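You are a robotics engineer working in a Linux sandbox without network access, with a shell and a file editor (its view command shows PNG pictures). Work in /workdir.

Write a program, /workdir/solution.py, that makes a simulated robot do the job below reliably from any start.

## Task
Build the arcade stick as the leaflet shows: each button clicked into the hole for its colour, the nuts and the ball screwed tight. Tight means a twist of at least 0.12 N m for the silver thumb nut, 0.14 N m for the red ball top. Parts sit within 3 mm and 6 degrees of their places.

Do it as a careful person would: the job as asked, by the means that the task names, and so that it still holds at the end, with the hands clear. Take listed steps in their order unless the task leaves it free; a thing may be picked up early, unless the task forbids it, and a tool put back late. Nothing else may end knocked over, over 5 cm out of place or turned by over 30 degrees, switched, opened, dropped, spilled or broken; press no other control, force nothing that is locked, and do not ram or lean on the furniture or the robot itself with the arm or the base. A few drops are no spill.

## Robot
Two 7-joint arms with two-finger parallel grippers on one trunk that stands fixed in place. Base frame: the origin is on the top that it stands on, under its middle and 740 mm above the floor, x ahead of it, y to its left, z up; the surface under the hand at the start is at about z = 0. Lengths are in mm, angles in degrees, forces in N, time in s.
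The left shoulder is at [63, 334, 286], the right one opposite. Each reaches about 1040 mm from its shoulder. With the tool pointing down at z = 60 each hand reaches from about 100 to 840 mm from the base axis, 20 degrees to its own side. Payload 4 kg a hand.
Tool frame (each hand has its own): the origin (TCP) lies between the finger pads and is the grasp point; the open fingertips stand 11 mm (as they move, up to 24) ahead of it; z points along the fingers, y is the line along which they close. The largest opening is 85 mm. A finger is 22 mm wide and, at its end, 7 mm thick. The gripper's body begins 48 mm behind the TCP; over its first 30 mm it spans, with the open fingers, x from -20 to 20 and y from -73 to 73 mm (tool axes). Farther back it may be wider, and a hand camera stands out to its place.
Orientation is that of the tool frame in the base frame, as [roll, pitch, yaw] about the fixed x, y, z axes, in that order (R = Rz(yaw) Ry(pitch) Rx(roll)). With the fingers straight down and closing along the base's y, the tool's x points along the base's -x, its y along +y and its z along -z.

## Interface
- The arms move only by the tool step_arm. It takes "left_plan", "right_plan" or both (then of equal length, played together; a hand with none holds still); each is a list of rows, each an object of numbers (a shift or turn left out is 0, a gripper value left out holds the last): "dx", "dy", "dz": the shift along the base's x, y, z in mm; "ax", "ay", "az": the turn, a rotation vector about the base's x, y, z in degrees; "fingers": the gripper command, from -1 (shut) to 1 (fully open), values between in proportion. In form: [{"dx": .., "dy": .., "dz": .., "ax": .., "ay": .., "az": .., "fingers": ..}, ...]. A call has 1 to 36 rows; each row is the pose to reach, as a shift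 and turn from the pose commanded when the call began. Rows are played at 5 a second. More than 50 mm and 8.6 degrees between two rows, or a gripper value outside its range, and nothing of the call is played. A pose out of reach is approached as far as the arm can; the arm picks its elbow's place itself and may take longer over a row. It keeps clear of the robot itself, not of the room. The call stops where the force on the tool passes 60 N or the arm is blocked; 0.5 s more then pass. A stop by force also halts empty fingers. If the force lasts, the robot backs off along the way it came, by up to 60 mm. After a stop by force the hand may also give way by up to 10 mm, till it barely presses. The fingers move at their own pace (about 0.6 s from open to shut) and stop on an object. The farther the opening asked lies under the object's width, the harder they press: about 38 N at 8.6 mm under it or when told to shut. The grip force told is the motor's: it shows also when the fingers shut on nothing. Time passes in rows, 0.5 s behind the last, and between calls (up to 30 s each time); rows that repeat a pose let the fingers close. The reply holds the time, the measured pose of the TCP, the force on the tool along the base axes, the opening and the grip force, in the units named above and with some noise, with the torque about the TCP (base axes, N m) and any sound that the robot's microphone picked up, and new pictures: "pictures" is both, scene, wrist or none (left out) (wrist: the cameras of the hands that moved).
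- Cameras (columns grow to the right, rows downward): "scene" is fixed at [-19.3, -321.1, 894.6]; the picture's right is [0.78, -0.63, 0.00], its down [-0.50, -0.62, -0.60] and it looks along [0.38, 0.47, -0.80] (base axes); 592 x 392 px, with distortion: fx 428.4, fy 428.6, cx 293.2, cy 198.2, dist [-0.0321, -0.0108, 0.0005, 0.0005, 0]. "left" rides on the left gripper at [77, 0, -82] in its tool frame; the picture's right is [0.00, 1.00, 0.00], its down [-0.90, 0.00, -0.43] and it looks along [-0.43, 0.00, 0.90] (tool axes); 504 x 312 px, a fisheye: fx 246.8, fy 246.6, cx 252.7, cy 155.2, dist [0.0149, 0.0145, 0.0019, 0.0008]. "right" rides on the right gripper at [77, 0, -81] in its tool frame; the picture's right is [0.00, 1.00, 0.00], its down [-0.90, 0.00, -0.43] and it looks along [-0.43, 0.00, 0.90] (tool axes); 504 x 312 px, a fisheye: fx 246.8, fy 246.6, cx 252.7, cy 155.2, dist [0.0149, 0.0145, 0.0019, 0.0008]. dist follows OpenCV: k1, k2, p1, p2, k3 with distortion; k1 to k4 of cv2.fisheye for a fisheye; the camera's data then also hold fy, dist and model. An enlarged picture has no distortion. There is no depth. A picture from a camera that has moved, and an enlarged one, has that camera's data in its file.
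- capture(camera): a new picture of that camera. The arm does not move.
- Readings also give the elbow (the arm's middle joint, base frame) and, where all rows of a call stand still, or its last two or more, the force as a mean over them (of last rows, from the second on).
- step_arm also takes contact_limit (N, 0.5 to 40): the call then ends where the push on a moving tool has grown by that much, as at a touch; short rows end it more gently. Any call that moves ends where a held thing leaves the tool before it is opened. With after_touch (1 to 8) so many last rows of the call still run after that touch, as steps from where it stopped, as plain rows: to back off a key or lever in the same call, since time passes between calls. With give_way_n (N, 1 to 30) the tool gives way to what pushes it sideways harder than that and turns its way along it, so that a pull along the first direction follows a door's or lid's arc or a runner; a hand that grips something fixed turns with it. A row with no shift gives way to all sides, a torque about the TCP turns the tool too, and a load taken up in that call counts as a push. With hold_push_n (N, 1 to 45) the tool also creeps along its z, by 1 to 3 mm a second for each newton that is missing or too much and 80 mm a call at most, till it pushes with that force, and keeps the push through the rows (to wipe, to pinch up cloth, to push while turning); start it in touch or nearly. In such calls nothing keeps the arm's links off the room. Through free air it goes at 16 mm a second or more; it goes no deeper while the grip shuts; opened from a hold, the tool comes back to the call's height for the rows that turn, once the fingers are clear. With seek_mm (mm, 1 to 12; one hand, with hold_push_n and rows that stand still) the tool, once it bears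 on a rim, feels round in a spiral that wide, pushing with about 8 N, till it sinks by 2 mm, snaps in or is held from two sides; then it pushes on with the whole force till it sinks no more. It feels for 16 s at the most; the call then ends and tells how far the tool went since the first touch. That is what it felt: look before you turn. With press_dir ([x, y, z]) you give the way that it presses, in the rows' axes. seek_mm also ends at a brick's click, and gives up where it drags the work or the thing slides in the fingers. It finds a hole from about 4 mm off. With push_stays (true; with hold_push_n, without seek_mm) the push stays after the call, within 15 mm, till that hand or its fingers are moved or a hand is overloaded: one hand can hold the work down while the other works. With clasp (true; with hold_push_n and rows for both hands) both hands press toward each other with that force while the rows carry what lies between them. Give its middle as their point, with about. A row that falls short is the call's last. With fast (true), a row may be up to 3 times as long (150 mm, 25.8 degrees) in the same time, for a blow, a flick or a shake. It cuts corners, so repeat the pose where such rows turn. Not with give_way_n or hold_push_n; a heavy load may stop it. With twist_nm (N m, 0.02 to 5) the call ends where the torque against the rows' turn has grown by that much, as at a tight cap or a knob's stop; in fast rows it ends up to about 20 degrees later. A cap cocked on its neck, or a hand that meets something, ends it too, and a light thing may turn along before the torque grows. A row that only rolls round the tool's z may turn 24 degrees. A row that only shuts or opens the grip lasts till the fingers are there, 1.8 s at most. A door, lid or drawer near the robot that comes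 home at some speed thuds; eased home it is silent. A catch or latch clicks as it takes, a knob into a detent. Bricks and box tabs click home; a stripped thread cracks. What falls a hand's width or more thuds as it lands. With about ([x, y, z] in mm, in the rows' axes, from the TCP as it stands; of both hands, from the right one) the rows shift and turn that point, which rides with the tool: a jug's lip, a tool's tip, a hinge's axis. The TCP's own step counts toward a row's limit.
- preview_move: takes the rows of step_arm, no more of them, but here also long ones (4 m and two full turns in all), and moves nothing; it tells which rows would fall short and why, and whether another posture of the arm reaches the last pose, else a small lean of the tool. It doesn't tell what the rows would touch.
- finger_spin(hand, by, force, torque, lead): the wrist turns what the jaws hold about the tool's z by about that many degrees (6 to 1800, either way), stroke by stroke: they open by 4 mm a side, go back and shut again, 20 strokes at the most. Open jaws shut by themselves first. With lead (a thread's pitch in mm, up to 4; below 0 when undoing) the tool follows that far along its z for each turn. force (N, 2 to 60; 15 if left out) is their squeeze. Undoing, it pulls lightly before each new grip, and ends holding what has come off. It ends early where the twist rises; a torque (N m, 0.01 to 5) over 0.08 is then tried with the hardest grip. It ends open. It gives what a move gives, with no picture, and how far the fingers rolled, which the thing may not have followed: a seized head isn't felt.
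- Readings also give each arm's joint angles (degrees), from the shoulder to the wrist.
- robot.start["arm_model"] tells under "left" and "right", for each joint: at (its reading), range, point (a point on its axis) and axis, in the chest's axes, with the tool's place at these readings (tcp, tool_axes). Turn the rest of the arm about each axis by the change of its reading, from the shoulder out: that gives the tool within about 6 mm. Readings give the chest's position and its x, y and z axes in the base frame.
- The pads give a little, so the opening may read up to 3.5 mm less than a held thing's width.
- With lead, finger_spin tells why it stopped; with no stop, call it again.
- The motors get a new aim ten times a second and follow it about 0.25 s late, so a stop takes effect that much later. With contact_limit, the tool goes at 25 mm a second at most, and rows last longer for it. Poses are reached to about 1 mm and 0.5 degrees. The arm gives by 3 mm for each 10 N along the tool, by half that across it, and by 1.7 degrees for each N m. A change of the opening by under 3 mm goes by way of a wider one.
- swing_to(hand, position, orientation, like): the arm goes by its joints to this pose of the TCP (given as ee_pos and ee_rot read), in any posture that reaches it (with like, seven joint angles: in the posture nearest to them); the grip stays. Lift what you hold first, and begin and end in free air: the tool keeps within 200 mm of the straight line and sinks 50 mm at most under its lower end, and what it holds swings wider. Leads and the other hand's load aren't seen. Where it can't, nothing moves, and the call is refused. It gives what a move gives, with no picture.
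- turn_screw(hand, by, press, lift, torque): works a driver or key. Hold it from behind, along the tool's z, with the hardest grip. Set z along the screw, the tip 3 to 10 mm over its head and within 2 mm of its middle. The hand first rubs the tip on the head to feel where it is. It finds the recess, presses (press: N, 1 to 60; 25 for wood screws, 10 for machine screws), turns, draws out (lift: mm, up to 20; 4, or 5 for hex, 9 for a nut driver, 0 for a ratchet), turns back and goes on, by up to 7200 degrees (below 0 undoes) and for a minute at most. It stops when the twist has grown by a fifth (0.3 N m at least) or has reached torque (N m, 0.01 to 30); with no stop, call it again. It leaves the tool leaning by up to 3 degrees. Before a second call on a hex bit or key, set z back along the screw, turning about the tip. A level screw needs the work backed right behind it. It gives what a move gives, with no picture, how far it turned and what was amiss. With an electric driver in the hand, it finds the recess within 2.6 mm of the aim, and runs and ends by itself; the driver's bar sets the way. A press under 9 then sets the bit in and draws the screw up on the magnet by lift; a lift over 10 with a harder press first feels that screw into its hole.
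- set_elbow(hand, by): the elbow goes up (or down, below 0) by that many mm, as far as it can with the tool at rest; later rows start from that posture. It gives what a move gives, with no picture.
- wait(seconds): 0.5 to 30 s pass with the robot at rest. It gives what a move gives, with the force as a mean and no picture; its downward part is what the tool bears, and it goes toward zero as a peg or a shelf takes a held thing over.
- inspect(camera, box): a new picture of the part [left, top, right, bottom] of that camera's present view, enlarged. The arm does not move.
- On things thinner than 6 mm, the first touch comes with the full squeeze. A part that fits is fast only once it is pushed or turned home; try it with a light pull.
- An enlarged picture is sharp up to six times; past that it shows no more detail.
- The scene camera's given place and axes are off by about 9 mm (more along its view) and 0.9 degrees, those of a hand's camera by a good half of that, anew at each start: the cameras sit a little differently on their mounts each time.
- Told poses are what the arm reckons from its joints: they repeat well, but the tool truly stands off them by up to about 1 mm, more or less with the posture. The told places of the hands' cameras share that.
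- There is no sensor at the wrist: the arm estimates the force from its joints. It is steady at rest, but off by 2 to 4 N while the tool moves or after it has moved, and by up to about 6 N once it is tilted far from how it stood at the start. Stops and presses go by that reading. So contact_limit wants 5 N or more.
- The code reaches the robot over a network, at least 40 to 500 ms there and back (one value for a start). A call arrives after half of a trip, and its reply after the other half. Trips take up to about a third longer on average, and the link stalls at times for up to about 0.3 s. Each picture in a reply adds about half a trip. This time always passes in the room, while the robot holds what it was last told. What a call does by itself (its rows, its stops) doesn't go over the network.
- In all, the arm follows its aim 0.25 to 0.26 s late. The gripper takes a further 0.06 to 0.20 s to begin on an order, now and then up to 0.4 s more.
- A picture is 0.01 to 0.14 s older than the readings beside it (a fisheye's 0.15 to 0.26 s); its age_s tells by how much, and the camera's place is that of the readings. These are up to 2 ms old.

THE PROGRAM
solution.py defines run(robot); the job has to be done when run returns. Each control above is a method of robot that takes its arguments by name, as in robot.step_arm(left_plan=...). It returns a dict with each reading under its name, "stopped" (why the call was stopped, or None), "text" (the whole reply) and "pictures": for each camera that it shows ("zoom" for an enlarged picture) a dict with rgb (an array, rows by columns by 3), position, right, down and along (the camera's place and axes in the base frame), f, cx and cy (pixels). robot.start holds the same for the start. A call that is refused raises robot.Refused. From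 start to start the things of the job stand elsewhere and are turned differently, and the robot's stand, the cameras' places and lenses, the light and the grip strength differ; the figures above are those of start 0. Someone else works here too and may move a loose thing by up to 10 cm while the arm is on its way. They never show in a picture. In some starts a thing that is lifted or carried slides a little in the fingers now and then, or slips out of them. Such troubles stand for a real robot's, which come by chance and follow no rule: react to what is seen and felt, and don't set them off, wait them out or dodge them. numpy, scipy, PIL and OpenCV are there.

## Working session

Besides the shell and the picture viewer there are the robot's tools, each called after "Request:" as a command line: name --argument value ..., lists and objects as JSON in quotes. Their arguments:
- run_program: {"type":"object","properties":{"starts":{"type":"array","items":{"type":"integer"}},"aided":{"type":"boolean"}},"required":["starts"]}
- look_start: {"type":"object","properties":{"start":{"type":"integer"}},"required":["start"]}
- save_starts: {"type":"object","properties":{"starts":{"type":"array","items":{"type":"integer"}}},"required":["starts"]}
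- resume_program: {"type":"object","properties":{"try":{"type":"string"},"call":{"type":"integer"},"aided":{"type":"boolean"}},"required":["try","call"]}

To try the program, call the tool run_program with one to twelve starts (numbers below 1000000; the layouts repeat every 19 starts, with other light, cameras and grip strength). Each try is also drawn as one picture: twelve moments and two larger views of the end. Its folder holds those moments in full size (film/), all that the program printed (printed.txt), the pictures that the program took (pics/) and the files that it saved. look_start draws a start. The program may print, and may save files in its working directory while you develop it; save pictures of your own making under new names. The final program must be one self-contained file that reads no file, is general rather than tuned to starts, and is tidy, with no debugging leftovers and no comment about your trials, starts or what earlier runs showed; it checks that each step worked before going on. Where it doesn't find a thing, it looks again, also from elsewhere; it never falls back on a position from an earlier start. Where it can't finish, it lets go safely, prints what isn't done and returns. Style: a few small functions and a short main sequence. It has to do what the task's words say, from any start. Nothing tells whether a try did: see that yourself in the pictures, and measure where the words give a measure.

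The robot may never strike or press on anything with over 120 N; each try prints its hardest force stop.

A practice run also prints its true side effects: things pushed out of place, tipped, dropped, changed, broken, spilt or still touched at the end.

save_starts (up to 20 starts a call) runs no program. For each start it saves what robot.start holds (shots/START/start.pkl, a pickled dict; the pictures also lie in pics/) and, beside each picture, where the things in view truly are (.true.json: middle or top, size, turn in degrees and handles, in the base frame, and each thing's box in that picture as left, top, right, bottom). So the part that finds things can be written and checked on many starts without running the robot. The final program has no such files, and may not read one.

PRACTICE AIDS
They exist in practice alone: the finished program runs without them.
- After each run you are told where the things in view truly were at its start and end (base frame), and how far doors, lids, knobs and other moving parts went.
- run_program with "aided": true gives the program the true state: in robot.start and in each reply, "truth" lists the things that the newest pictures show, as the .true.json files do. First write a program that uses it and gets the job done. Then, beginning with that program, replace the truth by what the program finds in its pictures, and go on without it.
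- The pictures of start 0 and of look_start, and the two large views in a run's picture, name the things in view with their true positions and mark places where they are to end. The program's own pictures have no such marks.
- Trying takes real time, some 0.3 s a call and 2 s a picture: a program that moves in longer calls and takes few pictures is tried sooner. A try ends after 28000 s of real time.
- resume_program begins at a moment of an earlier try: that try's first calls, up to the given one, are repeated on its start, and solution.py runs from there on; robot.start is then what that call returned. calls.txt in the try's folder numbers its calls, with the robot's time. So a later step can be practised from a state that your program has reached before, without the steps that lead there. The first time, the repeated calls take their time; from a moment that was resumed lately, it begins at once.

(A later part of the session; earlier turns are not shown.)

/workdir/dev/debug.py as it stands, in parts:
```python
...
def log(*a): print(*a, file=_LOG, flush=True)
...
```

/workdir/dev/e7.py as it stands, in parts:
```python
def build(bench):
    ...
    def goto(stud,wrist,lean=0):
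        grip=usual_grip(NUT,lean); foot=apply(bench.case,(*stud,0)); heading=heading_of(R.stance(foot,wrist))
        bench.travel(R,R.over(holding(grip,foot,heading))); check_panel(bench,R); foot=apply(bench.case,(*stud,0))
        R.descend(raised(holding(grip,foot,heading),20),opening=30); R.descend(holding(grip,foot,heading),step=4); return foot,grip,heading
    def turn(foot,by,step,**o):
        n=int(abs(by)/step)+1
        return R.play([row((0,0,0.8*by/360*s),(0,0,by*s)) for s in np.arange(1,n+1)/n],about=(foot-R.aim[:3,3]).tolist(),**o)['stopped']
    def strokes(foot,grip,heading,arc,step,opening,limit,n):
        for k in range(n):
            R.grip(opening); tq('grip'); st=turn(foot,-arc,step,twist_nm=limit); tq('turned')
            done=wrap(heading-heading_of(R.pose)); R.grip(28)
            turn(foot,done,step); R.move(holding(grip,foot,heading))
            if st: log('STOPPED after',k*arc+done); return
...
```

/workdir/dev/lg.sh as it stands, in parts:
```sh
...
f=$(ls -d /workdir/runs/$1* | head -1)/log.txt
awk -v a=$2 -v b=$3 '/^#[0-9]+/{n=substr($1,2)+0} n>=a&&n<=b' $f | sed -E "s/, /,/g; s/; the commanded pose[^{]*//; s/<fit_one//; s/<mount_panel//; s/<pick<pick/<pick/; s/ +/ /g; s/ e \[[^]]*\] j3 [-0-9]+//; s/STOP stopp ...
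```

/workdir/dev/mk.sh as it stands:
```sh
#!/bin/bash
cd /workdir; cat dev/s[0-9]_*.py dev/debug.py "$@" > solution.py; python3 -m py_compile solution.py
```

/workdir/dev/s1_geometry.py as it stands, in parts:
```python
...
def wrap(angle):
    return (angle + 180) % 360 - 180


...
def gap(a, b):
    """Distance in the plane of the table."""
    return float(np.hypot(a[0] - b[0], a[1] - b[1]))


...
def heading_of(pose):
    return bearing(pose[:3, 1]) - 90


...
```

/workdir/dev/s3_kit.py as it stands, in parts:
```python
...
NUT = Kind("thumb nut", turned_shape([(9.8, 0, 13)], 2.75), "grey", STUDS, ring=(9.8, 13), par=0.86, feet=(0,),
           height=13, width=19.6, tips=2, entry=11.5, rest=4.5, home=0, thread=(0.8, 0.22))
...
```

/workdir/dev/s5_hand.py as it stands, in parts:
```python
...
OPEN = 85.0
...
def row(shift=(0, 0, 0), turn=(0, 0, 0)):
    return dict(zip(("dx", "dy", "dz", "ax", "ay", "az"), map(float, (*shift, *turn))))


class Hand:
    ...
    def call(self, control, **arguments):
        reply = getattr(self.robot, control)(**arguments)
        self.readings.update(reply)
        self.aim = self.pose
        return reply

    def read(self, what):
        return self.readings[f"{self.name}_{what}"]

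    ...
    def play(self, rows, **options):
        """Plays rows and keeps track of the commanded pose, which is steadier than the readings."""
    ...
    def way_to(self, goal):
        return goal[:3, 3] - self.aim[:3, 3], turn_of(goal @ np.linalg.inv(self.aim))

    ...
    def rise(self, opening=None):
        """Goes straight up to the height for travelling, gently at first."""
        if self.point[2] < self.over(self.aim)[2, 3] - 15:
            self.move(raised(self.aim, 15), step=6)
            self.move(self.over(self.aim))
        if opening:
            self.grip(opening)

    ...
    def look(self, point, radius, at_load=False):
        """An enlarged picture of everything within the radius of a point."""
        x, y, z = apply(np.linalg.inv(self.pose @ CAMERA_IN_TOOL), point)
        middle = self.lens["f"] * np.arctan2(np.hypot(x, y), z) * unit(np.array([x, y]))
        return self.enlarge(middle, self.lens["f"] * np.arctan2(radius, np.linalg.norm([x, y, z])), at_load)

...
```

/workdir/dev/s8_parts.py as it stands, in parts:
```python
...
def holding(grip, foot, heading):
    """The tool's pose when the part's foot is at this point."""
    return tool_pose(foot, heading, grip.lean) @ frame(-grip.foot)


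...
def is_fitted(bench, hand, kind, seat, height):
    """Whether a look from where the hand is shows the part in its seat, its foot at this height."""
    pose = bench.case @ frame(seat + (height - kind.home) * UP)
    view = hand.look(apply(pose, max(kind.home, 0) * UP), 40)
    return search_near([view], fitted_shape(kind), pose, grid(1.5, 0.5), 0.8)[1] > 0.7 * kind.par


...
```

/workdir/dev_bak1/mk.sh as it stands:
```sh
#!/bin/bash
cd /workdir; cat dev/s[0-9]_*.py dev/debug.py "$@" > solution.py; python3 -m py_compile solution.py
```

```bash
cd /workdir; sed -E "s/, /,/g; s/; the commanded pose[^{]*//; s/ +/ /g; s/STOP stopped( in row [0-9]+)? \([a-z ]+\):/STOP\1/; s/ F \[[^]]*\]//" runs/018_start19/log.txt | cut -c1-210
```

```text
#1 swing<travel<goto r t 325.5 [342.0,256.4,170.2] [179.8,0.0,139.1] w 85.3 0.1 e [219,-29,533] j3 -3 j7 74 
#2 shot 0 check_panel<goto
 align check_panel<goto [271.35 145.54 52. 0. 0. -89.78] q0.91 d[-0.84 -0.25 0.02]
#3 descend<goto r t 329.4 [341.9,255.9,97.5] [180.0,0.0,139.5] w 29.6 0.1 e [223,-15,512] j3 -2 j7 74 
#4 descend<goto r t 331.0 [341.9,256.4,77.3] [180.0,0.1,139.5] w 29.6 0.1 e [226,-11,504] j3 -2 j7 74 
#5 grip<strokes r t 332.1 [341.1,255.7,78.1] [-179.7,0.1,139.5] w 20.0 10.9 e [226,-11,504] j3 -2 j7 74 
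 torque grip [-0.01,-0.03,0.07] [-1.1,-2.2,0.7] [63.4,58.8,-2.0,53.0,1.8,68.6,74.3]
#6 turn<strokes r t 335.1 [343.6,254.8,77.5] [179.9,-0.1,-11.2] w 19.7 10.8 e [119,48,462] j3 50 j7 -53 
 torque turned [-0.26,0.22,0.11] [-0.5,-7.1,1.3] [82.3,64.6,50.5,54.9,-45.5,77.0,-53.2]
#7 grip<strokes r t 336.6 [343.6,254.7,77.6] [180.0,-0.1,-11.4] w 28.1 0.1 e [119,48,462] j3 50 j7 -53 
#8 turn<strokes r t 339.3 [340.2,261.8,78.0] [180.0,0.2,140.0] w 28.1 1.1 e [337,-49,432] j3 -59 j7 51 
#9 strokes r t 340.1 [341.4,256.8,77.7] [179.9,-0.3,139.3] w 28.1 0.0 e [342,-55,435] j3 -60 j7 50 
#10 grip<strokes r t 341.4 [341.2,255.9,77.9] [-179.8,-0.3,139.3] w 19.7 11.3 e [342,-55,435] j3 -60 j7 50 
 torque grip [0.05,0.19,0.09] [-1.3,-2.0,1.4] [45.5,70.0,-59.5,52.1,54.9,80.3,50.3]
#11 turn<strokes r t 343.9 [344.1,254.8,76.9] [-180.0,-0.2,-11.5] w 19.1 10.1 e [119,48,461] j3 51 j7 -53 
 torque turned [-0.1,0.31,-0.04] [1.0,-6.6,-1.4] [82.3,64.7,50.7,54.9,-45.7,77.0,-53.4]
#12 grip<strokes r t 345.6 [344.1,254.7,77.0] [-180.0,-0.2,-11.5] w 27.5 0.1 e [119,48,462] j3 50 j7 -53 
#13 turn<strokes r t 348.4 [339.0,262.9,76.8] [-179.8,-0.2,140.0] w 27.5 0.1 e [336,-48,432] j3 -59 j7 52 
#14 strokes r t 349.2 [342.6,256.5,78.3] [-179.8,-0.2,139.4] w 27.5 0.0 e [340,-54,436] j3 -59 j7 51 
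#15 grip<strokes r t 350.3 [341.8,255.5,78.4] [-179.7,-0.1,139.4] w 19.1 8.8 e [340,-54,436] j3 -59 j7 51 
 torque grip [-0.15,0.39,-0.05] [-0.3,-3.0,1.1] [45.8,69.8,-58.6,51.7,54.0,80.4,50.8]
#16 turn<strokes r t 353.4 [342.4,255.4,78.2] [179.8,-0.3,-11.0] w 19.1 8.6 e [118,48,461] j3 51 j7 -53 
 torque turned [-0.15,0.43,0.07] [-0.1,-7.2,0.4] [82.5,64.7,50.6,54.7,-45.4,77.2,-53.2]
#17 grip<strokes r t 355.3 [342.4,255.5,78.2] [179.8,-0.3,-11.2] w 27.5 0.1 e [118,48,462] j3 50 j7 -54 
#18 turn<strokes r t 357.9 [341.8,259.6,78.1] [179.9,0.0,139.9] w 27.5 0.1 e [339,-52,434] j3 -59 j7 51 
#19 strokes r t 358.8 [341.8,256.5,78.0] [180.0,0.1,138.9] w 27.5 0.1 e [340,-54,436] j3 -59 j7 50 
#20 grip<strokes r t 360.4 [341.4,256.1,78.2] [-179.9,0.1,139.0] w 19.1 8.5 e [340,-54,436] j3 -59 j7 50 
 torque grip [-0.02,0.03,-0.04] [-1.5,-3.4,0.7] [45.8,69.8,-58.8,52.0,54.6,80.4,50.0]
#21 turn<strokes r t 363.0 [342.7,255.3,77.6] [180.0,0.0,-11.3] w 19.1 8.2 e [118,48,462] j3 51 j7 -53 
 torque turned [-0.08,0.27,-0.16] [0.7,-5.7,-0.7] [82.4,64.6,50.7,54.9,-45.7,77.2,-53.3]
#22 grip<strokes r t 365.1 [342.6,255.3,77.6] [-180.0,-0.2,-12.0] w 27.5 0.0 e [118,48,462] j3 50 j7 -54 
#23 turn<strokes r t 367.8 [342.1,260.5,78.5] [-180.0,0.1,139.8] w 27.5 0.0 e [338,-50,433] j3 -59 j7 51 
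#24 strokes r t 368.6 [341.0,256.9,78.1] [180.0,0.1,139.1] w 27.5 0.0 e [339,-53,436] j3 -59 j7 50 
#25 grip<strokes r t 370.2 [340.7,256.3,77.3] [-179.9,0.1,139.1] w 19.1 8.5 e [339,-53,436] j3 -59 j7 50 
 torque grip [-0.08,0.25,-0.07] [0.2,0.0,-0.4] [45.9,69.8,-58.6,52.0,54.5,80.2,50.1]
#26 turn<strokes r t 373.7 [343.6,255.1,76.9] [-179.9,0.0,-11.4] w 19.1 8.7 e [119,48,462] j3 50 j7 -53 STOP in row 7 the torque grew by the amount asked
 torque turned [0.02,0.0,0.0] [-0.4,-1.5,0.1] [82.3,64.6,50.5,55.2,-45.8,76.8,-53.1]
#27 grip<strokes r t 374.7 [343.6,255.2,77.1] [-179.9,0.0,-11.3] w 27.5 0.0 e [119,48,462] j3 50 j7 -53 
#28 turn<strokes r t 377.6 [341.6,259.5,77.1] [180.0,0.2,139.5] w 27.5 0.1 e [338,-51,434] j3 -58 j7 51 
#29 strokes r t 378.4 [341.0,256.3,78.0] [-180.0,0.2,139.4] w 27.5 0.1 e [339,-54,437] j3 -58 j7 50 
STOPPED after 750.6908877829003
#30 grip r t 379.5 [341.2,256.2,77.5] [-180.0,-0.3,139.4] w 19.1 28.4 e [341,-55,437] j3 -59 j7 50 
 torque hard [-0.14,0.06,-0.01] [-1.2,-1.3,0.7] [45.6,69.7,-58.7,52.4,54.3,79.7,50.4]
#31 turn r t 387.6 [341.6,256.3,77.4] [180.0,-0.3,109.3] w 19.1 29.2 e [332,-53,449] j3 -53 j7 22 
 torque tight [-0.11,0.12,0.01] [-0.4,0.6,0.3] [46.7,67.9,-53.2,52.6,49.3,77.5,22.0]
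#32 r t 388.7 [341.6,256.3,77.4] [180.0,-0.3,109.3] w 19.1 28.8 e [332,-53,449] j3 -53 j7 22 
 torque wait [-0.12,0.09,-0.01] [-0.4,0.7,0.4] [46.7,67.9,-53.2,52.6,49.4,77.5,22.0]
#33 grip r t 389.8 [341.3,256.8,77.3] [180.0,-0.3,109.3] w 28.4 0.1 e [332,-53,448] j3 -53 j7 22 
 torque open [-0.34,0.17,-0.06] [0.0,1.1,-0.2] [46.8,68.0,-53.2,52.4,49.3,77.6,22.0]
#34 r t 392.2 [341.7,256.7,77.9] [-179.9,0.2,139.1] w 28.4 0.0 e [338,-53,438] j3 -58 j7 50 
#35 grip r t 393.3 [341.0,256.3,78.4] [-179.8,0.2,139.1] w 19.1 28.6 e [338,-53,438] j3 -58 j7 50 
 torque hard [0.11,0.12,0.0] [-1.5,-3.5,0.7] [46.2,69.5,-57.8,51.7,53.7,80.2,50.5]
#36 turn r t 400.1 [341.4,256.7,78.3] [180.0,0.5,109.2] w 19.1 28.9 e [330,-50,446] j3 -54 j7 22 
 torque tight [-0.11,0.34,-0.03] [1.3,-2.3,0.1] [47.2,68.4,-53.8,51.4,50.2,78.9,21.9]
#37 r t 401.3 [341.4,256.7,78.3] [180.0,0.5,109.2] w 19.1 29.4 e [330,-50,446] j3 -54 j7 22 
 torque wait [-0.13,0.34,-0.04] [1.2,-2.4,0.2] [47.2,68.4,-53.8,51.4,50.2,78.9,21.8]
#38 grip r t 402.6 [341.1,256.9,78.2] [-179.9,0.0,109.2] w 28.4 0.0 e [332,-51,446] j3 -54 j7 22 
 torque open [-0.22,0.05,-0.02] [-0.2,0.5,-0.5] [46.9,68.3,-54.0,51.7,50.0,78.5,21.9]
#39 r t 404.8 [342.4,257.5,78.0] [180.0,0.0,139.2] w 28.4 0.1 e [340,-53,435] j3 -59 j7 50 
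#40 rise r t 406.0 [342.7,257.4,93.3] [-180.0,0.0,139.1] w 28.4 0.1 e [337,-55,443] j3 -59 j7 51 
#41 rise r t 407.3 [341.8,257.9,170.0] [-180.0,-0.1,139.2] w 28.4 0.0 e [317,-56,475] j3 -59 j7 54 
#42 grip<rise r t 408.7 [342.0,257.9,169.7] [-180.0,0.0,139.1] w 84.7 0.1 e [317,-55,475] j3 -59 j7 54 
#43 shot 1 is_fitted
 search_near is_fitted [342.42 256.31 52. -89.78] s0.81
#44 shot 2 is_fitted
 search_near is_fitted [341.42 257.31 56.5 -89.78] s0.81
#45 swing<travel<goto r t 412.8 [198.8,39.1,170.0] [180.0,11.9,113.9] w 84.7 0.0 e [113,-147,661] j3 1 j7 35 
#46 shot 3 check_panel<goto
 align check_panel<goto [271.54 144.43 52. 0. 0. -89.42] q0.91 d[1.11 0.19 0.36]
#47 descend<goto r t 416.7 [200.0,37.0,98.9] [-179.9,12.0,113.9] w 30.4 0.0 e [125,-107,637] j3 0 j7 33 
#48 descend<goto r t 418.5 [199.7,37.0,78.6] [-179.9,12.0,113.9] w 30.4 0.1 e [128,-94,628] j3 0 j7 32 
#49 grip<strokes r t 419.8 [199.1,36.9,78.9] [-179.9,12.0,113.9] w 20.0 28.7 e [128,-94,628] j3 0 j7 32 
 torque grip [-0.03,0.13,-0.15] [-2.8,-1.4,1.0] [75.2,35.6,0.4,105.9,9.7,48.3,32.0]
#50 turn<strokes r t 422.8 [204.6,34.8,78.5] [-179.9,12.4,23.7] w 20.0 29.3 e [139,-93,624] j3 16 j7 -20 
 torque turned [-0.16,0.4,0.0] [-3.2,-0.1,-0.6] [72.8,36.2,15.7,106.3,-21.4,50.9,-20.2]
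#51 grip<strokes r t 424.1 [206.4,34.6,78.7] [179.7,12.2,23.6] w 27.5 0.0 e [138,-92,624] j3 16 j7 -21 
#52 turn<strokes r t 427.1 [201.2,36.3,78.6] [-179.9,12.2,114.0] w 27.5 0.1 e [126,-93,627] j3 1 j7 33 
#53 strokes r t 428.0 [198.9,36.7,78.6] [-179.9,12.2,114.1] w 27.5 0.1 e [125,-93,627] j3 1 j7 33 
#54 grip<strokes r t 429.2 [198.9,36.5,78.8] [179.6,12.0,114.0] w 20.0 28.6 e [124,-94,628] j3 1 j7 32 
 torque grip [-0.18,0.12,-0.19] [0.4,0.0,0.4] [76.2,35.5,1.4,106.3,9.5,47.8,32.1]
#55 turn<strokes r t 432.3 [204.4,34.8,78.4] [180.0,12.1,23.9] w 20.0 29.1 e [137,-93,625] j3 16 j7 -20 
 torque turned [0.06,0.24,-0.06] [-3.1,-2.4,0.0] [73.3,36.1,16.1,106.4,-21.3,50.7,-20.2]
#56 grip<strokes r t 433.8 [205.9,35.8,78.7] [180.0,12.0,23.9] w 27.5 0.0 e [138,-92,624] j3 16 j7 -20 
#57 turn<strokes r t 436.9 [200.3,36.0,79.0] [179.9,11.8,113.9] w 27.5 0.0 e [125,-95,629] j3 2 j7 33 
#58 strokes r t 437.7 [199.6,36.8,79.0] [179.9,11.8,113.8] w 27.5 0.1 e [125,-94,628] j3 2 j7 32 
#59 grip<strokes r t 439.0 [199.2,36.5,78.9] [179.9,11.9,113.8] w 20.0 29.4 e [125,-94,628] j3 1 j7 32 
 torque grip [-0.06,0.36,-0.08] [-0.7,-1.2,0.5] [75.9,35.5,1.4,106.1,9.0,48.0,32.5]
#60 turn<strokes r t 442.1 [204.9,34.6,78.6] [-179.9,12.5,23.9] w 20.0 28.7 e [138,-91,624] j3 16 j7 -20 
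 torque turned [-0.06,0.29,-0.05] [-4.4,-1.7,0.5] [73.2,36.4,16.4,106.0,-21.9,51.3,-19.5]
#61 grip<strokes r t 443.6 [205.0,34.6,78.7] [-179.9,12.5,23.8] w 27.5 0.1 e [138,-91,624] j3 16 j7 -20 
#62 turn<strokes r t 446.6 [200.7,36.6,78.6] [-180.0,11.9,113.9] w 27.5 0.0 e [128,-95,628] j3 1 j7 32 
#63 strokes r t 447.5 [200.0,37.5,78.7] [-180.0,11.9,113.7] w 27.5 0.0 e [127,-94,628] j3 1 j7 32 
#64 grip<strokes r t 448.5 [198.9,37.2,78.9] [180.0,12.4,113.8] w 20.0 27.9 e [126,-93,627] j3 1 j7 32 
 torque grip [-0.12,0.33,0.01] [-1.6,-0.4,1.3] [75.7,35.8,0.9,105.6,9.6,48.7,31.8]
#65 turn<strokes r t 451.6 [205.0,34.8,78.5] [-179.8,12.3,23.8] w 20.0 29.0 e [140,-93,625] j3 16 j7 -20 
 torque turned [0.02,0.38,0.05] [-3.0,-0.9,0.7] [72.6,36.1,15.5,106.3,-21.3,50.8,-20.1]
#66 grip<strokes r t 452.8 [206.4,34.8,78.5] [179.7,12.1,23.7] w 27.5 0.1 e [139,-92,624] j3 16 j7 -21 
#67 turn<strokes r t 455.9 [199.9,36.8,79.4] [-179.8,12.2,114.2] w 27.5 0.0 e [127,-94,628] j3 1 j7 33 
#68 strokes r t 456.7 [200.4,36.8,78.2] [179.7,12.0,113.9] w 27.5 0.1 e [125,-94,628] j3 1 j7 32 
#69 rise r t 458.0 [200.9,36.6,93.3] [179.7,12.0,113.9] w 27.5 0.1 e [124,-104,635] j3 1 j7 33 
#70 rise r t 459.3 [200.6,36.6,170.2] [179.7,11.9,113.9] w 27.5 0.0 e [115,-150,662] j3 0 j7 34 
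#71 grip<rise r t 460.7 [200.6,36.7,169.8] [179.7,12.0,113.9] w 85.3 0.1 e [115,-149,662] j3 0 j7 34 
#72 swing<travel<goto r t 468.3 [199.1,254.7,170.2] [179.9,-0.2,-23.3] w 85.3 0.0 e [133,-36,578] j3 1 j7 -99 
#73 shot 4 check_panel<goto
 align check_panel<goto [271.4 145.01 52. 0. 0. -89.68] q0.76 d[-0.58 -0.13 -0.26]
#74 descend<goto r t 472.2 [199.8,255.2,97.1] [-180.0,0.2,-23.3] w 29.9 0.0 e [139,-16,554] j3 1 j7 -99 
#75 descend<goto r t 473.9 [199.9,255.7,77.4] [-179.9,0.3,-23.3] w 29.9 0.1 e [141,-9,546] j3 1 j7 -99 
#76 r t 488.1 [200.5,254.5,77.5] [179.8,0.0,-63.3] w 29.3 0.0 e [111,-2,544] j3 12 j7 -132 {'fingers rolled': 100.0,'strokes': 2}
 torque spin [-0.09,0.34,-0.05] [1.6,0.2,0.8] [82.0,51.9,11.8,68.9,-10.9,60.4,-132.5]
#77 r t 502.0 [199.7,255.7,77.2] [179.8,-0.1,-103.5] w 29.3 0.0 e [83,6,538] j3 22 j7 -167 {'fingers rolled': 100.0,'strokes': 2}
 torque spin [-0.07,0.14,-0.02] [0.9,0.1,-0.8] [87.1,52.9,22.3,69.0,-20.2,61.8,-166.9]
#78 r t 558.7 [199.9,254.8,76.2] [179.9,0.4,-83.4] w 29.3 0.0 e [84,5,540] j3 22 j7 -147 {'fingers rolled': 700.0,'strokes': 5}
 torque spin [-0.33,0.12,-0.09] [0.6,0.7,0.8] [87.0,52.5,21.9,70.0,-20.1,60.8,-146.6]
#79 rise r t 559.9 [199.6,254.3,91.4] [179.9,0.5,-83.4] w 29.3 0.1 e [83,-1,547] j3 22 j7 -147 
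#80 rise r t 561.4 [199.7,255.0,170.3] [179.9,0.4,-83.4] w 29.3 0.0 e [81,-23,573] j3 23 j7 -149 
#81 grip<rise r t 562.6 [199.6,255.0,170.0] [179.9,0.4,-83.4] w 84.7 0.1 e [81,-23,573] j3 23 j7 -149 
#82 grip<release<free_hands r t 563.5 [199.6,255.0,170.0] [179.9,0.4,-83.4] w 84.7 0.0 e [81,-23,573] j3 23 j7 -149 
#83 swing<stand_ready r t 567.2 [359.7,-200.0,379.9] [-180.0,0.2,-136.3] w 84.7 0.0 e [73,-330,706] j3 4 j7 -159 
real 386.4561982154846 cpu 1.236759949
```

```bash
cd /workdir; python3 - <<'EOF'
s=open('dev/e7.py').read()
i=s.index("    def strokes(")
s=s[:i]+'''    def nut(foot):
        R.look(foot,40); t=[t for t in R.robot.truth if 'nut' in t['name'] and gap(t['centre'],foot)<10]; log('   NUT',[(u['centre'],u['yaw']) for u in t])
    def mean(tag):
        v=[]
        for _ in range(3): R.call('wait',seconds=0.5); v.append(R.read('torque')[2])
        log('   TZ',tag,v,R.read('grip_force'))
    def stroke(foot,grip,heading,arc,step,opening,**o):
        R.grip(opening); st=turn(foot,-arc,step,**o); log('   tz',R.read('torque')[2],R.read('grip_force'))
        if st or not o: mean('end'); nut(foot)
        done=wrap(heading-heading_of(R.pose)); R.grip(28); turn(foot,done,12)
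        return st
    foot,grip,heading=goto((-111,71),75); nut(foot)
    for k in range(18):
        if stroke(foot,grip,heading,144,12.1,14.5,twist_nm=0.2): log('STOPPED',k); break
    mean('free')
    for opening in (14.5,14.5,0,0):
        stroke(foot,grip,heading,36,3,opening,twist_nm=0.25)
    for opening in (16,14,12,0):
        stroke(foot,grip,heading,24,3,opening)
    stroke(foot,grip,heading,90,6,0)
    R.call('finger_spin',hand='right',by=40,force=15,torque=0.22,lead=0.8); nut(foot)
    R.rise(OPEN); is_fitted(bench,R,NUT,np.array([-111,71,0.]),0); is_fitted(bench,R,NUT,np.array([-111,71,0.]),4.5)
'''
open('dev/e8.py','w').write(s)
EOF
dev/mk.sh dev/e8.py
```

```text
(no output)
```

Request:
resume_program --try "017_start19" --call 134 --aided true

```text
start 19: the program ran to its end; ended at 351 s after 17 calls; force stops 0; side effects: stick nut is still touched; picture: runs/019_start19/film.png
truly, at the start (base frame, mm): arcade stick case middle [272.0, 144.0, 47.0], turned -90.0 degrees; button panel middle [327.0, 384.0, 16.0], turned 0.0 degrees; lever sleeve middle [247.0, -98.0, 21.0], turned 10.0 degrees; dust disc middle [464.0, -70.0, 15.0], turned -90.0 degrees; silver thumb nut middle [489.0, 394.0, 7.0], turned -120.0 degrees; silver thumb nut middle [445.0, 256.0, 7.0], turned -66.0 degrees; silver thumb nut middle [420.0, 138.0, 7.0], turned 25.0 degrees; silver thumb nut middle [439.0, 65.0, 7.0], turned 164.0 degrees; red arcade button middle [344.0, -23.0, 17.0], turned -16.0 degrees; red arcade button middle [106.0, -22.0, 17.0], turned -165.0 degrees; yellow arcade button middle [159.0, -95.0, 17.0], turned -28.0 degrees; yellow arcade button middle [521.0, -184.0, 17.0], turned 141.0 degrees; green arcade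 button middle [412.0, 2.0, 17.0], turned -86.0 degrees; green arcade button middle [366.0, -99.0, 17.0], turned -173.0 degrees; blue arcade button middle [281.0, -35.0, 17.0], turned -69.0 degrees; blue arcade button middle [112.0, 79.0, 17.0], turned -4.0 degrees
truly, at the end (base frame, mm): arcade stick case middle [272.0, 144.0, 47.0], turned -90.0 degrees; button panel middle [272.0, 144.0, 50.0], turned -90.0 degrees; lever sleeve middle [247.0, -98.0, 21.0], turned 10.0 degrees; dust disc middle [464.0, -70.0, 15.0], turned -90.0 degrees; silver thumb nut middle [489.0, 394.0, 7.0], turned -120.0 degrees; silver thumb nut middle [201.0, 33.0, 63.0], turned 173.0 degrees; silver thumb nut middle [342.0, 255.0, 63.0], turned 133.0 degrees; silver thumb nut middle [200.0, 255.0, 63.0], turned -136.0 degrees; red arcade button middle [344.0, -23.0, 17.0], turned -16.0 degrees; red arcade button middle [106.0, -22.0, 17.0], turned -165.0 degrees; yellow arcade button middle [159.0, -95.0, 17.0], turned -28.0 degrees; yellow arcade button middle [521.0, -184.0, 17.0], turned 141.0 degrees; green arcade button middle [412.0, 2.0, 17.0], turned -86.0 degrees; green arcade button middle [366.0, -99.0, 17.0], turned -173.0 degrees; blue arcade button middle [281.0, -35.0, 17.0], turned -69.0 degrees; blue arcade button middle [112.0, 79.0, 17.0], turned -4.0 degrees
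^^^^^^^^^^^^^^^^^^^^^^^
  File "solution.py", line 633, in play
    reply = self.call("step_arm", **{f"{self.name}_plan": rows}, **options)
  File "solution.py", line 548, in call
    reply = getattr(self.robot, control)(**arguments)
  File "solution.py", line 1264, in f
    try: r = getattr(s.r, name)(**kw)
             ~~~~~~~~~~~~~~~~~~^^^^^^
           ~~~~~~~~~~~~^^
Refused: row 1 steps farther than a row can; nothing moved
```

```bash
cd /workdir; d=$(ls -d runs/* | tail -1); grep -E "turn|tz|TZ|NUT|STOPPED|heard|fingers rolled|search|Trace|Error" $d/log.txt | sed -E "s/, /,/g; s/; the commanded pose[^{]*//; s/ +/ /g; s/STOP stopped( in row [0-9]+)? \([a-z ]+\):/STOP\1/; s/ F \[[^]]*\]//; s/ w 2[78]\.[0-9] .*/ back/" | awk '!/back$/ || NR<8' | cut -c1-170 | tail -75
```

```text
 NUT [([342.0,255.0,63.0],20.0)]
#7 turn<stroke r t 335.9 [343.3,255.2,77.8] [179.7,-0.1,-4.8] w 19.7 16.0 e [161,22,492] j3 28 j7 -56 
 tz 0.04 16.0
#9 turn<stroke r t 340.8 [340.5,261.6,78.5] [179.7,0.0,139.8] back
#11 turn<stroke r t 345.2 [348.1,254.9,76.7] [179.3,0.4,-4.3] w 19.1 16.3 e [172,21,489] j3 26 j7 -56 
 tz -0.06 16.3
#13 turn<stroke r t 350.2 [335.7,267.2,78.2] [179.9,-0.3,139.5] w 29.3 2.3 e [226,-7,499] j3 -4 j7 73 
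#15 REFUSED turn<stroke {'right_plan': [{'dx': 0.0,'dy': 0.0,'dz': -0.026666666666666665,'ax': 0.0,'ay': 0.0,'az': -12.0},{'dx': 0.0,'dy': 0.0,'dz': -0.05333333333333333,
Traceback (most recent call last):
 File "solution.py",line 1339,in turn
 return R.play([row((0,0,0.8*by/360*s),(0,0,by*s)) for s in np.arange(1,n+1)/n],about=(foot-R.aim[:3,3]).tolist(),**o)['stopped']
```

```bash
cd /workdir; python3 - <<'EOF'
s=open('dev/e8.py').read()
i=s.index("    def turn("); j=s.index("    def nut(")
s=s[:i]+'''    def turn(foot,grip,a,b,step,**o):
        n=int(abs(b-a)/step)+1
        return R.play([row(*R.way_to(holding(grip,foot,h))) for h in np.linspace(a,b,n+1)[1:]],**o)['stopped']
'''+s[j:]
s=s.replace("turn(foot,-arc,step,**o)","turn(foot,grip,heading,heading-arc,step,**o)").replace("turn(foot,done,12)","turn(foot,grip,heading-done,heading,8)").replace("144,12.1,14.5","144,8.1,14.5")
open('dev/e8.py','w').write(s)
EOF
dev/mk.sh dev/e8.py
```

```text
(no output)
```

Request:
resume_program --try "017_start19" --call 134 --aided true

```text
start 19: the program ran to its end; ended at 640 s after 147 calls; force stops 0; side effects: none; picture: runs/020_start19/film.png
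truly, at the start (base frame, mm): arcade stick case middle [272.0, 144.0, 47.0], turned -90.0 degrees; button panel middle [327.0, 384.0, 16.0], turned 0.0 degrees; lever sleeve middle [247.0, -98.0, 21.0], turned 10.0 degrees; dust disc middle [464.0, -70.0, 15.0], turned -90.0 degrees; silver thumb nut middle [489.0, 394.0, 7.0], turned -120.0 degrees; silver thumb nut middle [445.0, 256.0, 7.0], turned -66.0 degrees; silver thumb nut middle [420.0, 138.0, 7.0], turned 25.0 degrees; silver thumb nut middle [439.0, 65.0, 7.0], turned 164.0 degrees; red arcade button middle [344.0, -23.0, 17.0], turned -16.0 degrees; red arcade button middle [106.0, -22.0, 17.0], turned -165.0 degrees; yellow arcade button middle [159.0, -95.0, 17.0], turned -28.0 degrees; yellow arcade button middle [521.0, -184.0, 17.0], turned 141.0 degrees; green arcade button middle [412.0, 2.0, 17.0], turned -86.0 degrees; green arcade button middle [366.0, -99.0, 17.0], turned -173.0 degrees; blue arcade button middle [281.0, -35.0, 17.0], turned -69.0 degrees; blue arcade button middle [112.0, 79.0, 17.0], turned -4.0 degrees
truly, at the end (base frame, mm): arcade stick case middle [272.0, 143.0, 47.0], turned -91.0 degrees; button panel middle [272.0, 144.0, 50.0], turned -90.0 degrees; lever sleeve middle [247.0, -98.0, 21.0], turned 10.0 degrees; dust disc middle [464.0, -70.0, 15.0], turned -90.0 degrees; silver thumb nut middle [489.0, 394.0, 7.0], turned -120.0 degrees; silver thumb nut middle [200.0, 33.0, 63.0], turned 173.0 degrees; silver thumb nut middle [344.0, 254.0, 59.0], turned -135.0 degrees; silver thumb nut middle [202.0, 255.0, 63.0], turned -137.0 degrees; red arcade button middle [344.0, -23.0, 17.0], turned -16.0 degrees; red arcade button middle [106.0, -22.0, 17.0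], turned -165.0 degrees; yellow arcade button middle [159.0, -95.0, 17.0], turned -28.0 degrees; yellow arcade button middle [521.0, -184.0, 17.0], turned 141.0 degrees; green arcade button middle [412.0, 2.0, 17.0], turned -86.0 degrees; green arcade button middle [366.0, -99.0, 17.0], turned -173.0 degrees; blue arcade button middle [281.0, -35.0, 17.0], turned -69.0 degrees; blue arcade button middle [112.0, 79.0, 17.0], turned -4.0 degrees
The arcade stick is built.
```

```bash
cd /workdir; d=$(ls -d runs/* | tail -1); grep -E "turn|tz|TZ|NUT|STOPPED|heard|fingers rolled|search|Trace|Error" $d/log.txt | sed -E "s/, /,/g; s/; the commanded pose[^{]*//; s/ +/ /g; s/STOP stopped( in row [0-9]+)? \([a-z ]+\):/STOP\1/; s/ w 2[78]\.[0-9] .*/ back/; s/turn<stroke r//" | awk '!/back$/ || NR<8' | cut -c1-170 | tail -85
```

```text
 NUT [([342.0,255.0,63.0],20.0)]
#7  t 336.8 [343.1,255.1,77.2] [179.9,-0.3,-5.0] F [0.0,-4.2,0.2] w 19.7 16.8 e [162,21,494] j3 28 j7 -56 
 tz 0.05 16.8
#9  t 343.0 [341.0,258.8,78.2] [-179.9,0.2,139.7] F [0.1,-1.2,0.5] back
#11  t 349.4 [345.7,255.0,78.0] [179.1,-0.2,-5.0] F [1.5,-6.6,2.8] w 19.1 14.5 e [165,23,489] j3 28 j7 -57 
 tz 0.06 14.5
#13  t 355.9 [340.3,260.6,77.8] [-179.4,0.0,139.5] F [1.1,-0.6,1.3] back
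#15  t 361.2 [347.3,254.9,77.6] [179.4,-0.2,-4.9] F [4.2,-5.2,1.1] w 19.1 13.5 e [168,21,491] j3 27 j7 -57 
 tz 0.03 13.5
#19  t 372.7 [346.6,254.6,77.6] [179.9,-0.5,-5.0] F [3.4,-2.9,-0.1] w 19.1 15.5 e [165,20,494] j3 27 j7 -57 
 tz -0.01 15.5
#23  t 384.1 [346.3,254.7,77.3] [179.8,-0.1,-5.1] F [3.5,-1.2,-1.5] w 19.1 15.7 e [167,20,493] j3 26 j7 -57 
 tz -0.06 15.7
#27  t 395.4 [342.6,255.2,76.8] [179.6,-0.2,-4.6] F [-0.7,-4.5,-0.4] w 19.7 13.8 e [164,21,493] j3 27 j7 -56 
 tz 0.06 13.8
#31  t 406.5 [344.8,254.9,78.2] [179.6,-0.4,-5.2] F [3.5,-3.5,0.1] w 19.7 16.5 e [164,21,493] j3 27 j7 -57 
 tz 0.0 16.5
#35  t 417.9 [343.1,255.1,77.6] [179.6,0.0,-5.0] F [0.7,-4.7,-1.0] w 20.0 16.6 e [166,21,493] j3 26 j7 -57 
 tz 0.05 16.6
#39  t 429.4 [345.1,255.2,77.4] [179.8,-0.2,-4.9] F [3.7,-4.7,-0.3] w 19.1 13.8 e [167,20,494] j3 26 j7 -57 
 tz 0.02 13.8
#43  t 440.8 [346.9,255.0,78.0] [179.8,-0.6,-5.0] F [5.5,-1.8,0.4] w 20.0 16.8 e [166,20,494] j3 26 j7 -57 
 tz -0.03 16.8
#47  t 452.3 [348.1,253.5,77.7] [179.9,-0.4,-4.9] F [6.1,-3.0,0.3] w 19.1 13.6 e [166,20,495] j3 27 j7 -56 
 tz -0.04 13.6
#51  t 463.9 [348.6,252.1,77.8] [179.9,-0.4,-4.9] F [6.4,-7.1,1.7] w 19.1 14.1 e [169,17,497] j3 25 j7 -57 
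 tz -0.03 14.1
#55  t 475.3 [349.1,253.3,77.0] [178.8,-0.3,-5.0] F [3.1,-8.4,0.4] w 20.0 16.9 e [174,19,491] j3 24 j7 -58 
 tz 0.06 16.9
#59  t 486.6 [350.7,254.3,77.4] [179.0,-0.5,-4.9] F [4.3,-7.7,0.0] w 19.7 16.1 e [176,19,491] j3 24 j7 -58 
 tz 0.06 16.1
#63  t 498.2 [348.9,254.2,77.4] [179.7,-0.5,-5.0] F [5.5,-4.8,0.0] w 19.7 15.7 e [176,16,496] j3 22 j7 -59 
 tz -0.04 15.7
#67  t 510.0 [348.2,253.5,77.7] [179.6,-0.5,-5.1] F [5.4,-5.6,0.9] w 19.1 16.1 e [176,15,497] j3 22 j7 -59 
 tz 0.13 16.1
#71  t 521.2 [348.9,253.1,77.7] [179.7,-0.1,-5.2] F [6.7,-3.8,0.7] w 19.1 16.2 e [178,15,497] j3 22 j7 -58 
 tz 0.06 16.2
#75  t 532.7 [348.9,251.7,77.4] [179.9,-0.5,-5.1] F [6.3,-6.9,0.3] w 19.1 16.1 e [176,14,499] j3 22 j7 -59 
 tz 0.0 16.1
 TZ free [-0.03,-0.04,-0.04] 0.6
#82  t 546.5 [340.1,261.0,76.8] [179.6,-0.1,103.4] F [-4.0,0.4,0.4] w 19.7 16.0 e [222,-8,503] j3 -2 j7 38 
 tz -0.13 16.0
#86  t 554.0 [343.0,254.3,77.5] [-179.9,0.4,103.2] F [-6.7,-12.7,3.7] w 19.1 16.2 e [227,-11,504] j3 -2 j7 38 
 tz 0.05 16.2
#90  t 561.2 [343.3,260.7,76.7] [179.5,0.1,103.7] F [-3.0,0.3,-0.1] w 19.1 29.3 e [228,-9,501] j3 -3 j7 38 
 tz -0.15 29.3
#94  t 568.0 [343.9,258.3,77.1] [179.7,-0.6,103.0] F [4.1,4.8,0.5] w 19.7 29.2 e [231,-14,505] j3 -4 j7 37 
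 tz -0.06 29.2
#98  t 574.5 [343.2,258.3,78.3] [179.9,-0.4,115.5] F [4.6,5.0,1.0] w 20.0 11.0 e [239,-17,503] j3 -8 j7 48 
 tz 0.01 11.0
 TZ end [-0.06,-0.04,-0.09] 10.7
 NUT [([345.0,255.0,59.0],2.0)]
#106  t 584.4 [342.9,256.6,77.2] [179.8,-0.3,114.9] F [6.0,7.7,-0.5] w 19.7 16.0 e [239,-18,504] j3 -8 j7 47 
 tz -0.08 16.0
 TZ end [-0.02,-0.12,-0.06] 16.9
 NUT [([344.0,254.0,59.0],-15.0)]
#114  t 595.0 [341.8,258.4,78.3] [-179.8,-0.3,115.6] F [4.4,7.9,0.8] w 20.0 28.8 e [241,-17,502] j3 -9 j7 48 
 tz -0.18 28.8
 TZ end [-0.15,-0.15,-0.17] 28.9
 NUT [([344.0,254.0,59.0],-35.0)]
#122  t 605.6 [342.8,256.2,77.0] [180.0,-0.3,115.6] F [3.7,4.4,0.5] w 19.7 28.5 e [242,-19,503] j3 -9 j7 47 
 tz -0.14 28.5
 TZ end [-0.08,-0.15,-0.04] 28.7
 NUT [([344.0,254.0,59.0],-58.0)]
#130  t 617.1 [346.8,256.6,79.6] [-179.7,-0.7,49.0] F [6.9,3.2,0.8] w 19.1 28.9 e [213,-7,507] j3 4 j7 -13 
 tz -0.06 28.9
 TZ end [-0.06,-0.08,-0.08] 28.7
 NUT [([344.0,254.0,59.0],-147.0)]
#137 r t 631.4 [341.4,260.8,76.4] [179.5,0.9,99.5] F [0.7,-0.4,-0.9] w 29.6 0.1 e [234,-10,497] j3 -7 j7 31 {'fingers rolled': 40.0,'strokes': 1}
 NUT [([344.0,254.0,59.0],-135.0)]
 search_near is_fitted [343.44 255.41 52. -89.79] s0.70
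 search_near is_fitted [343.44 256.91 56.5 -89.79] s0.73
```

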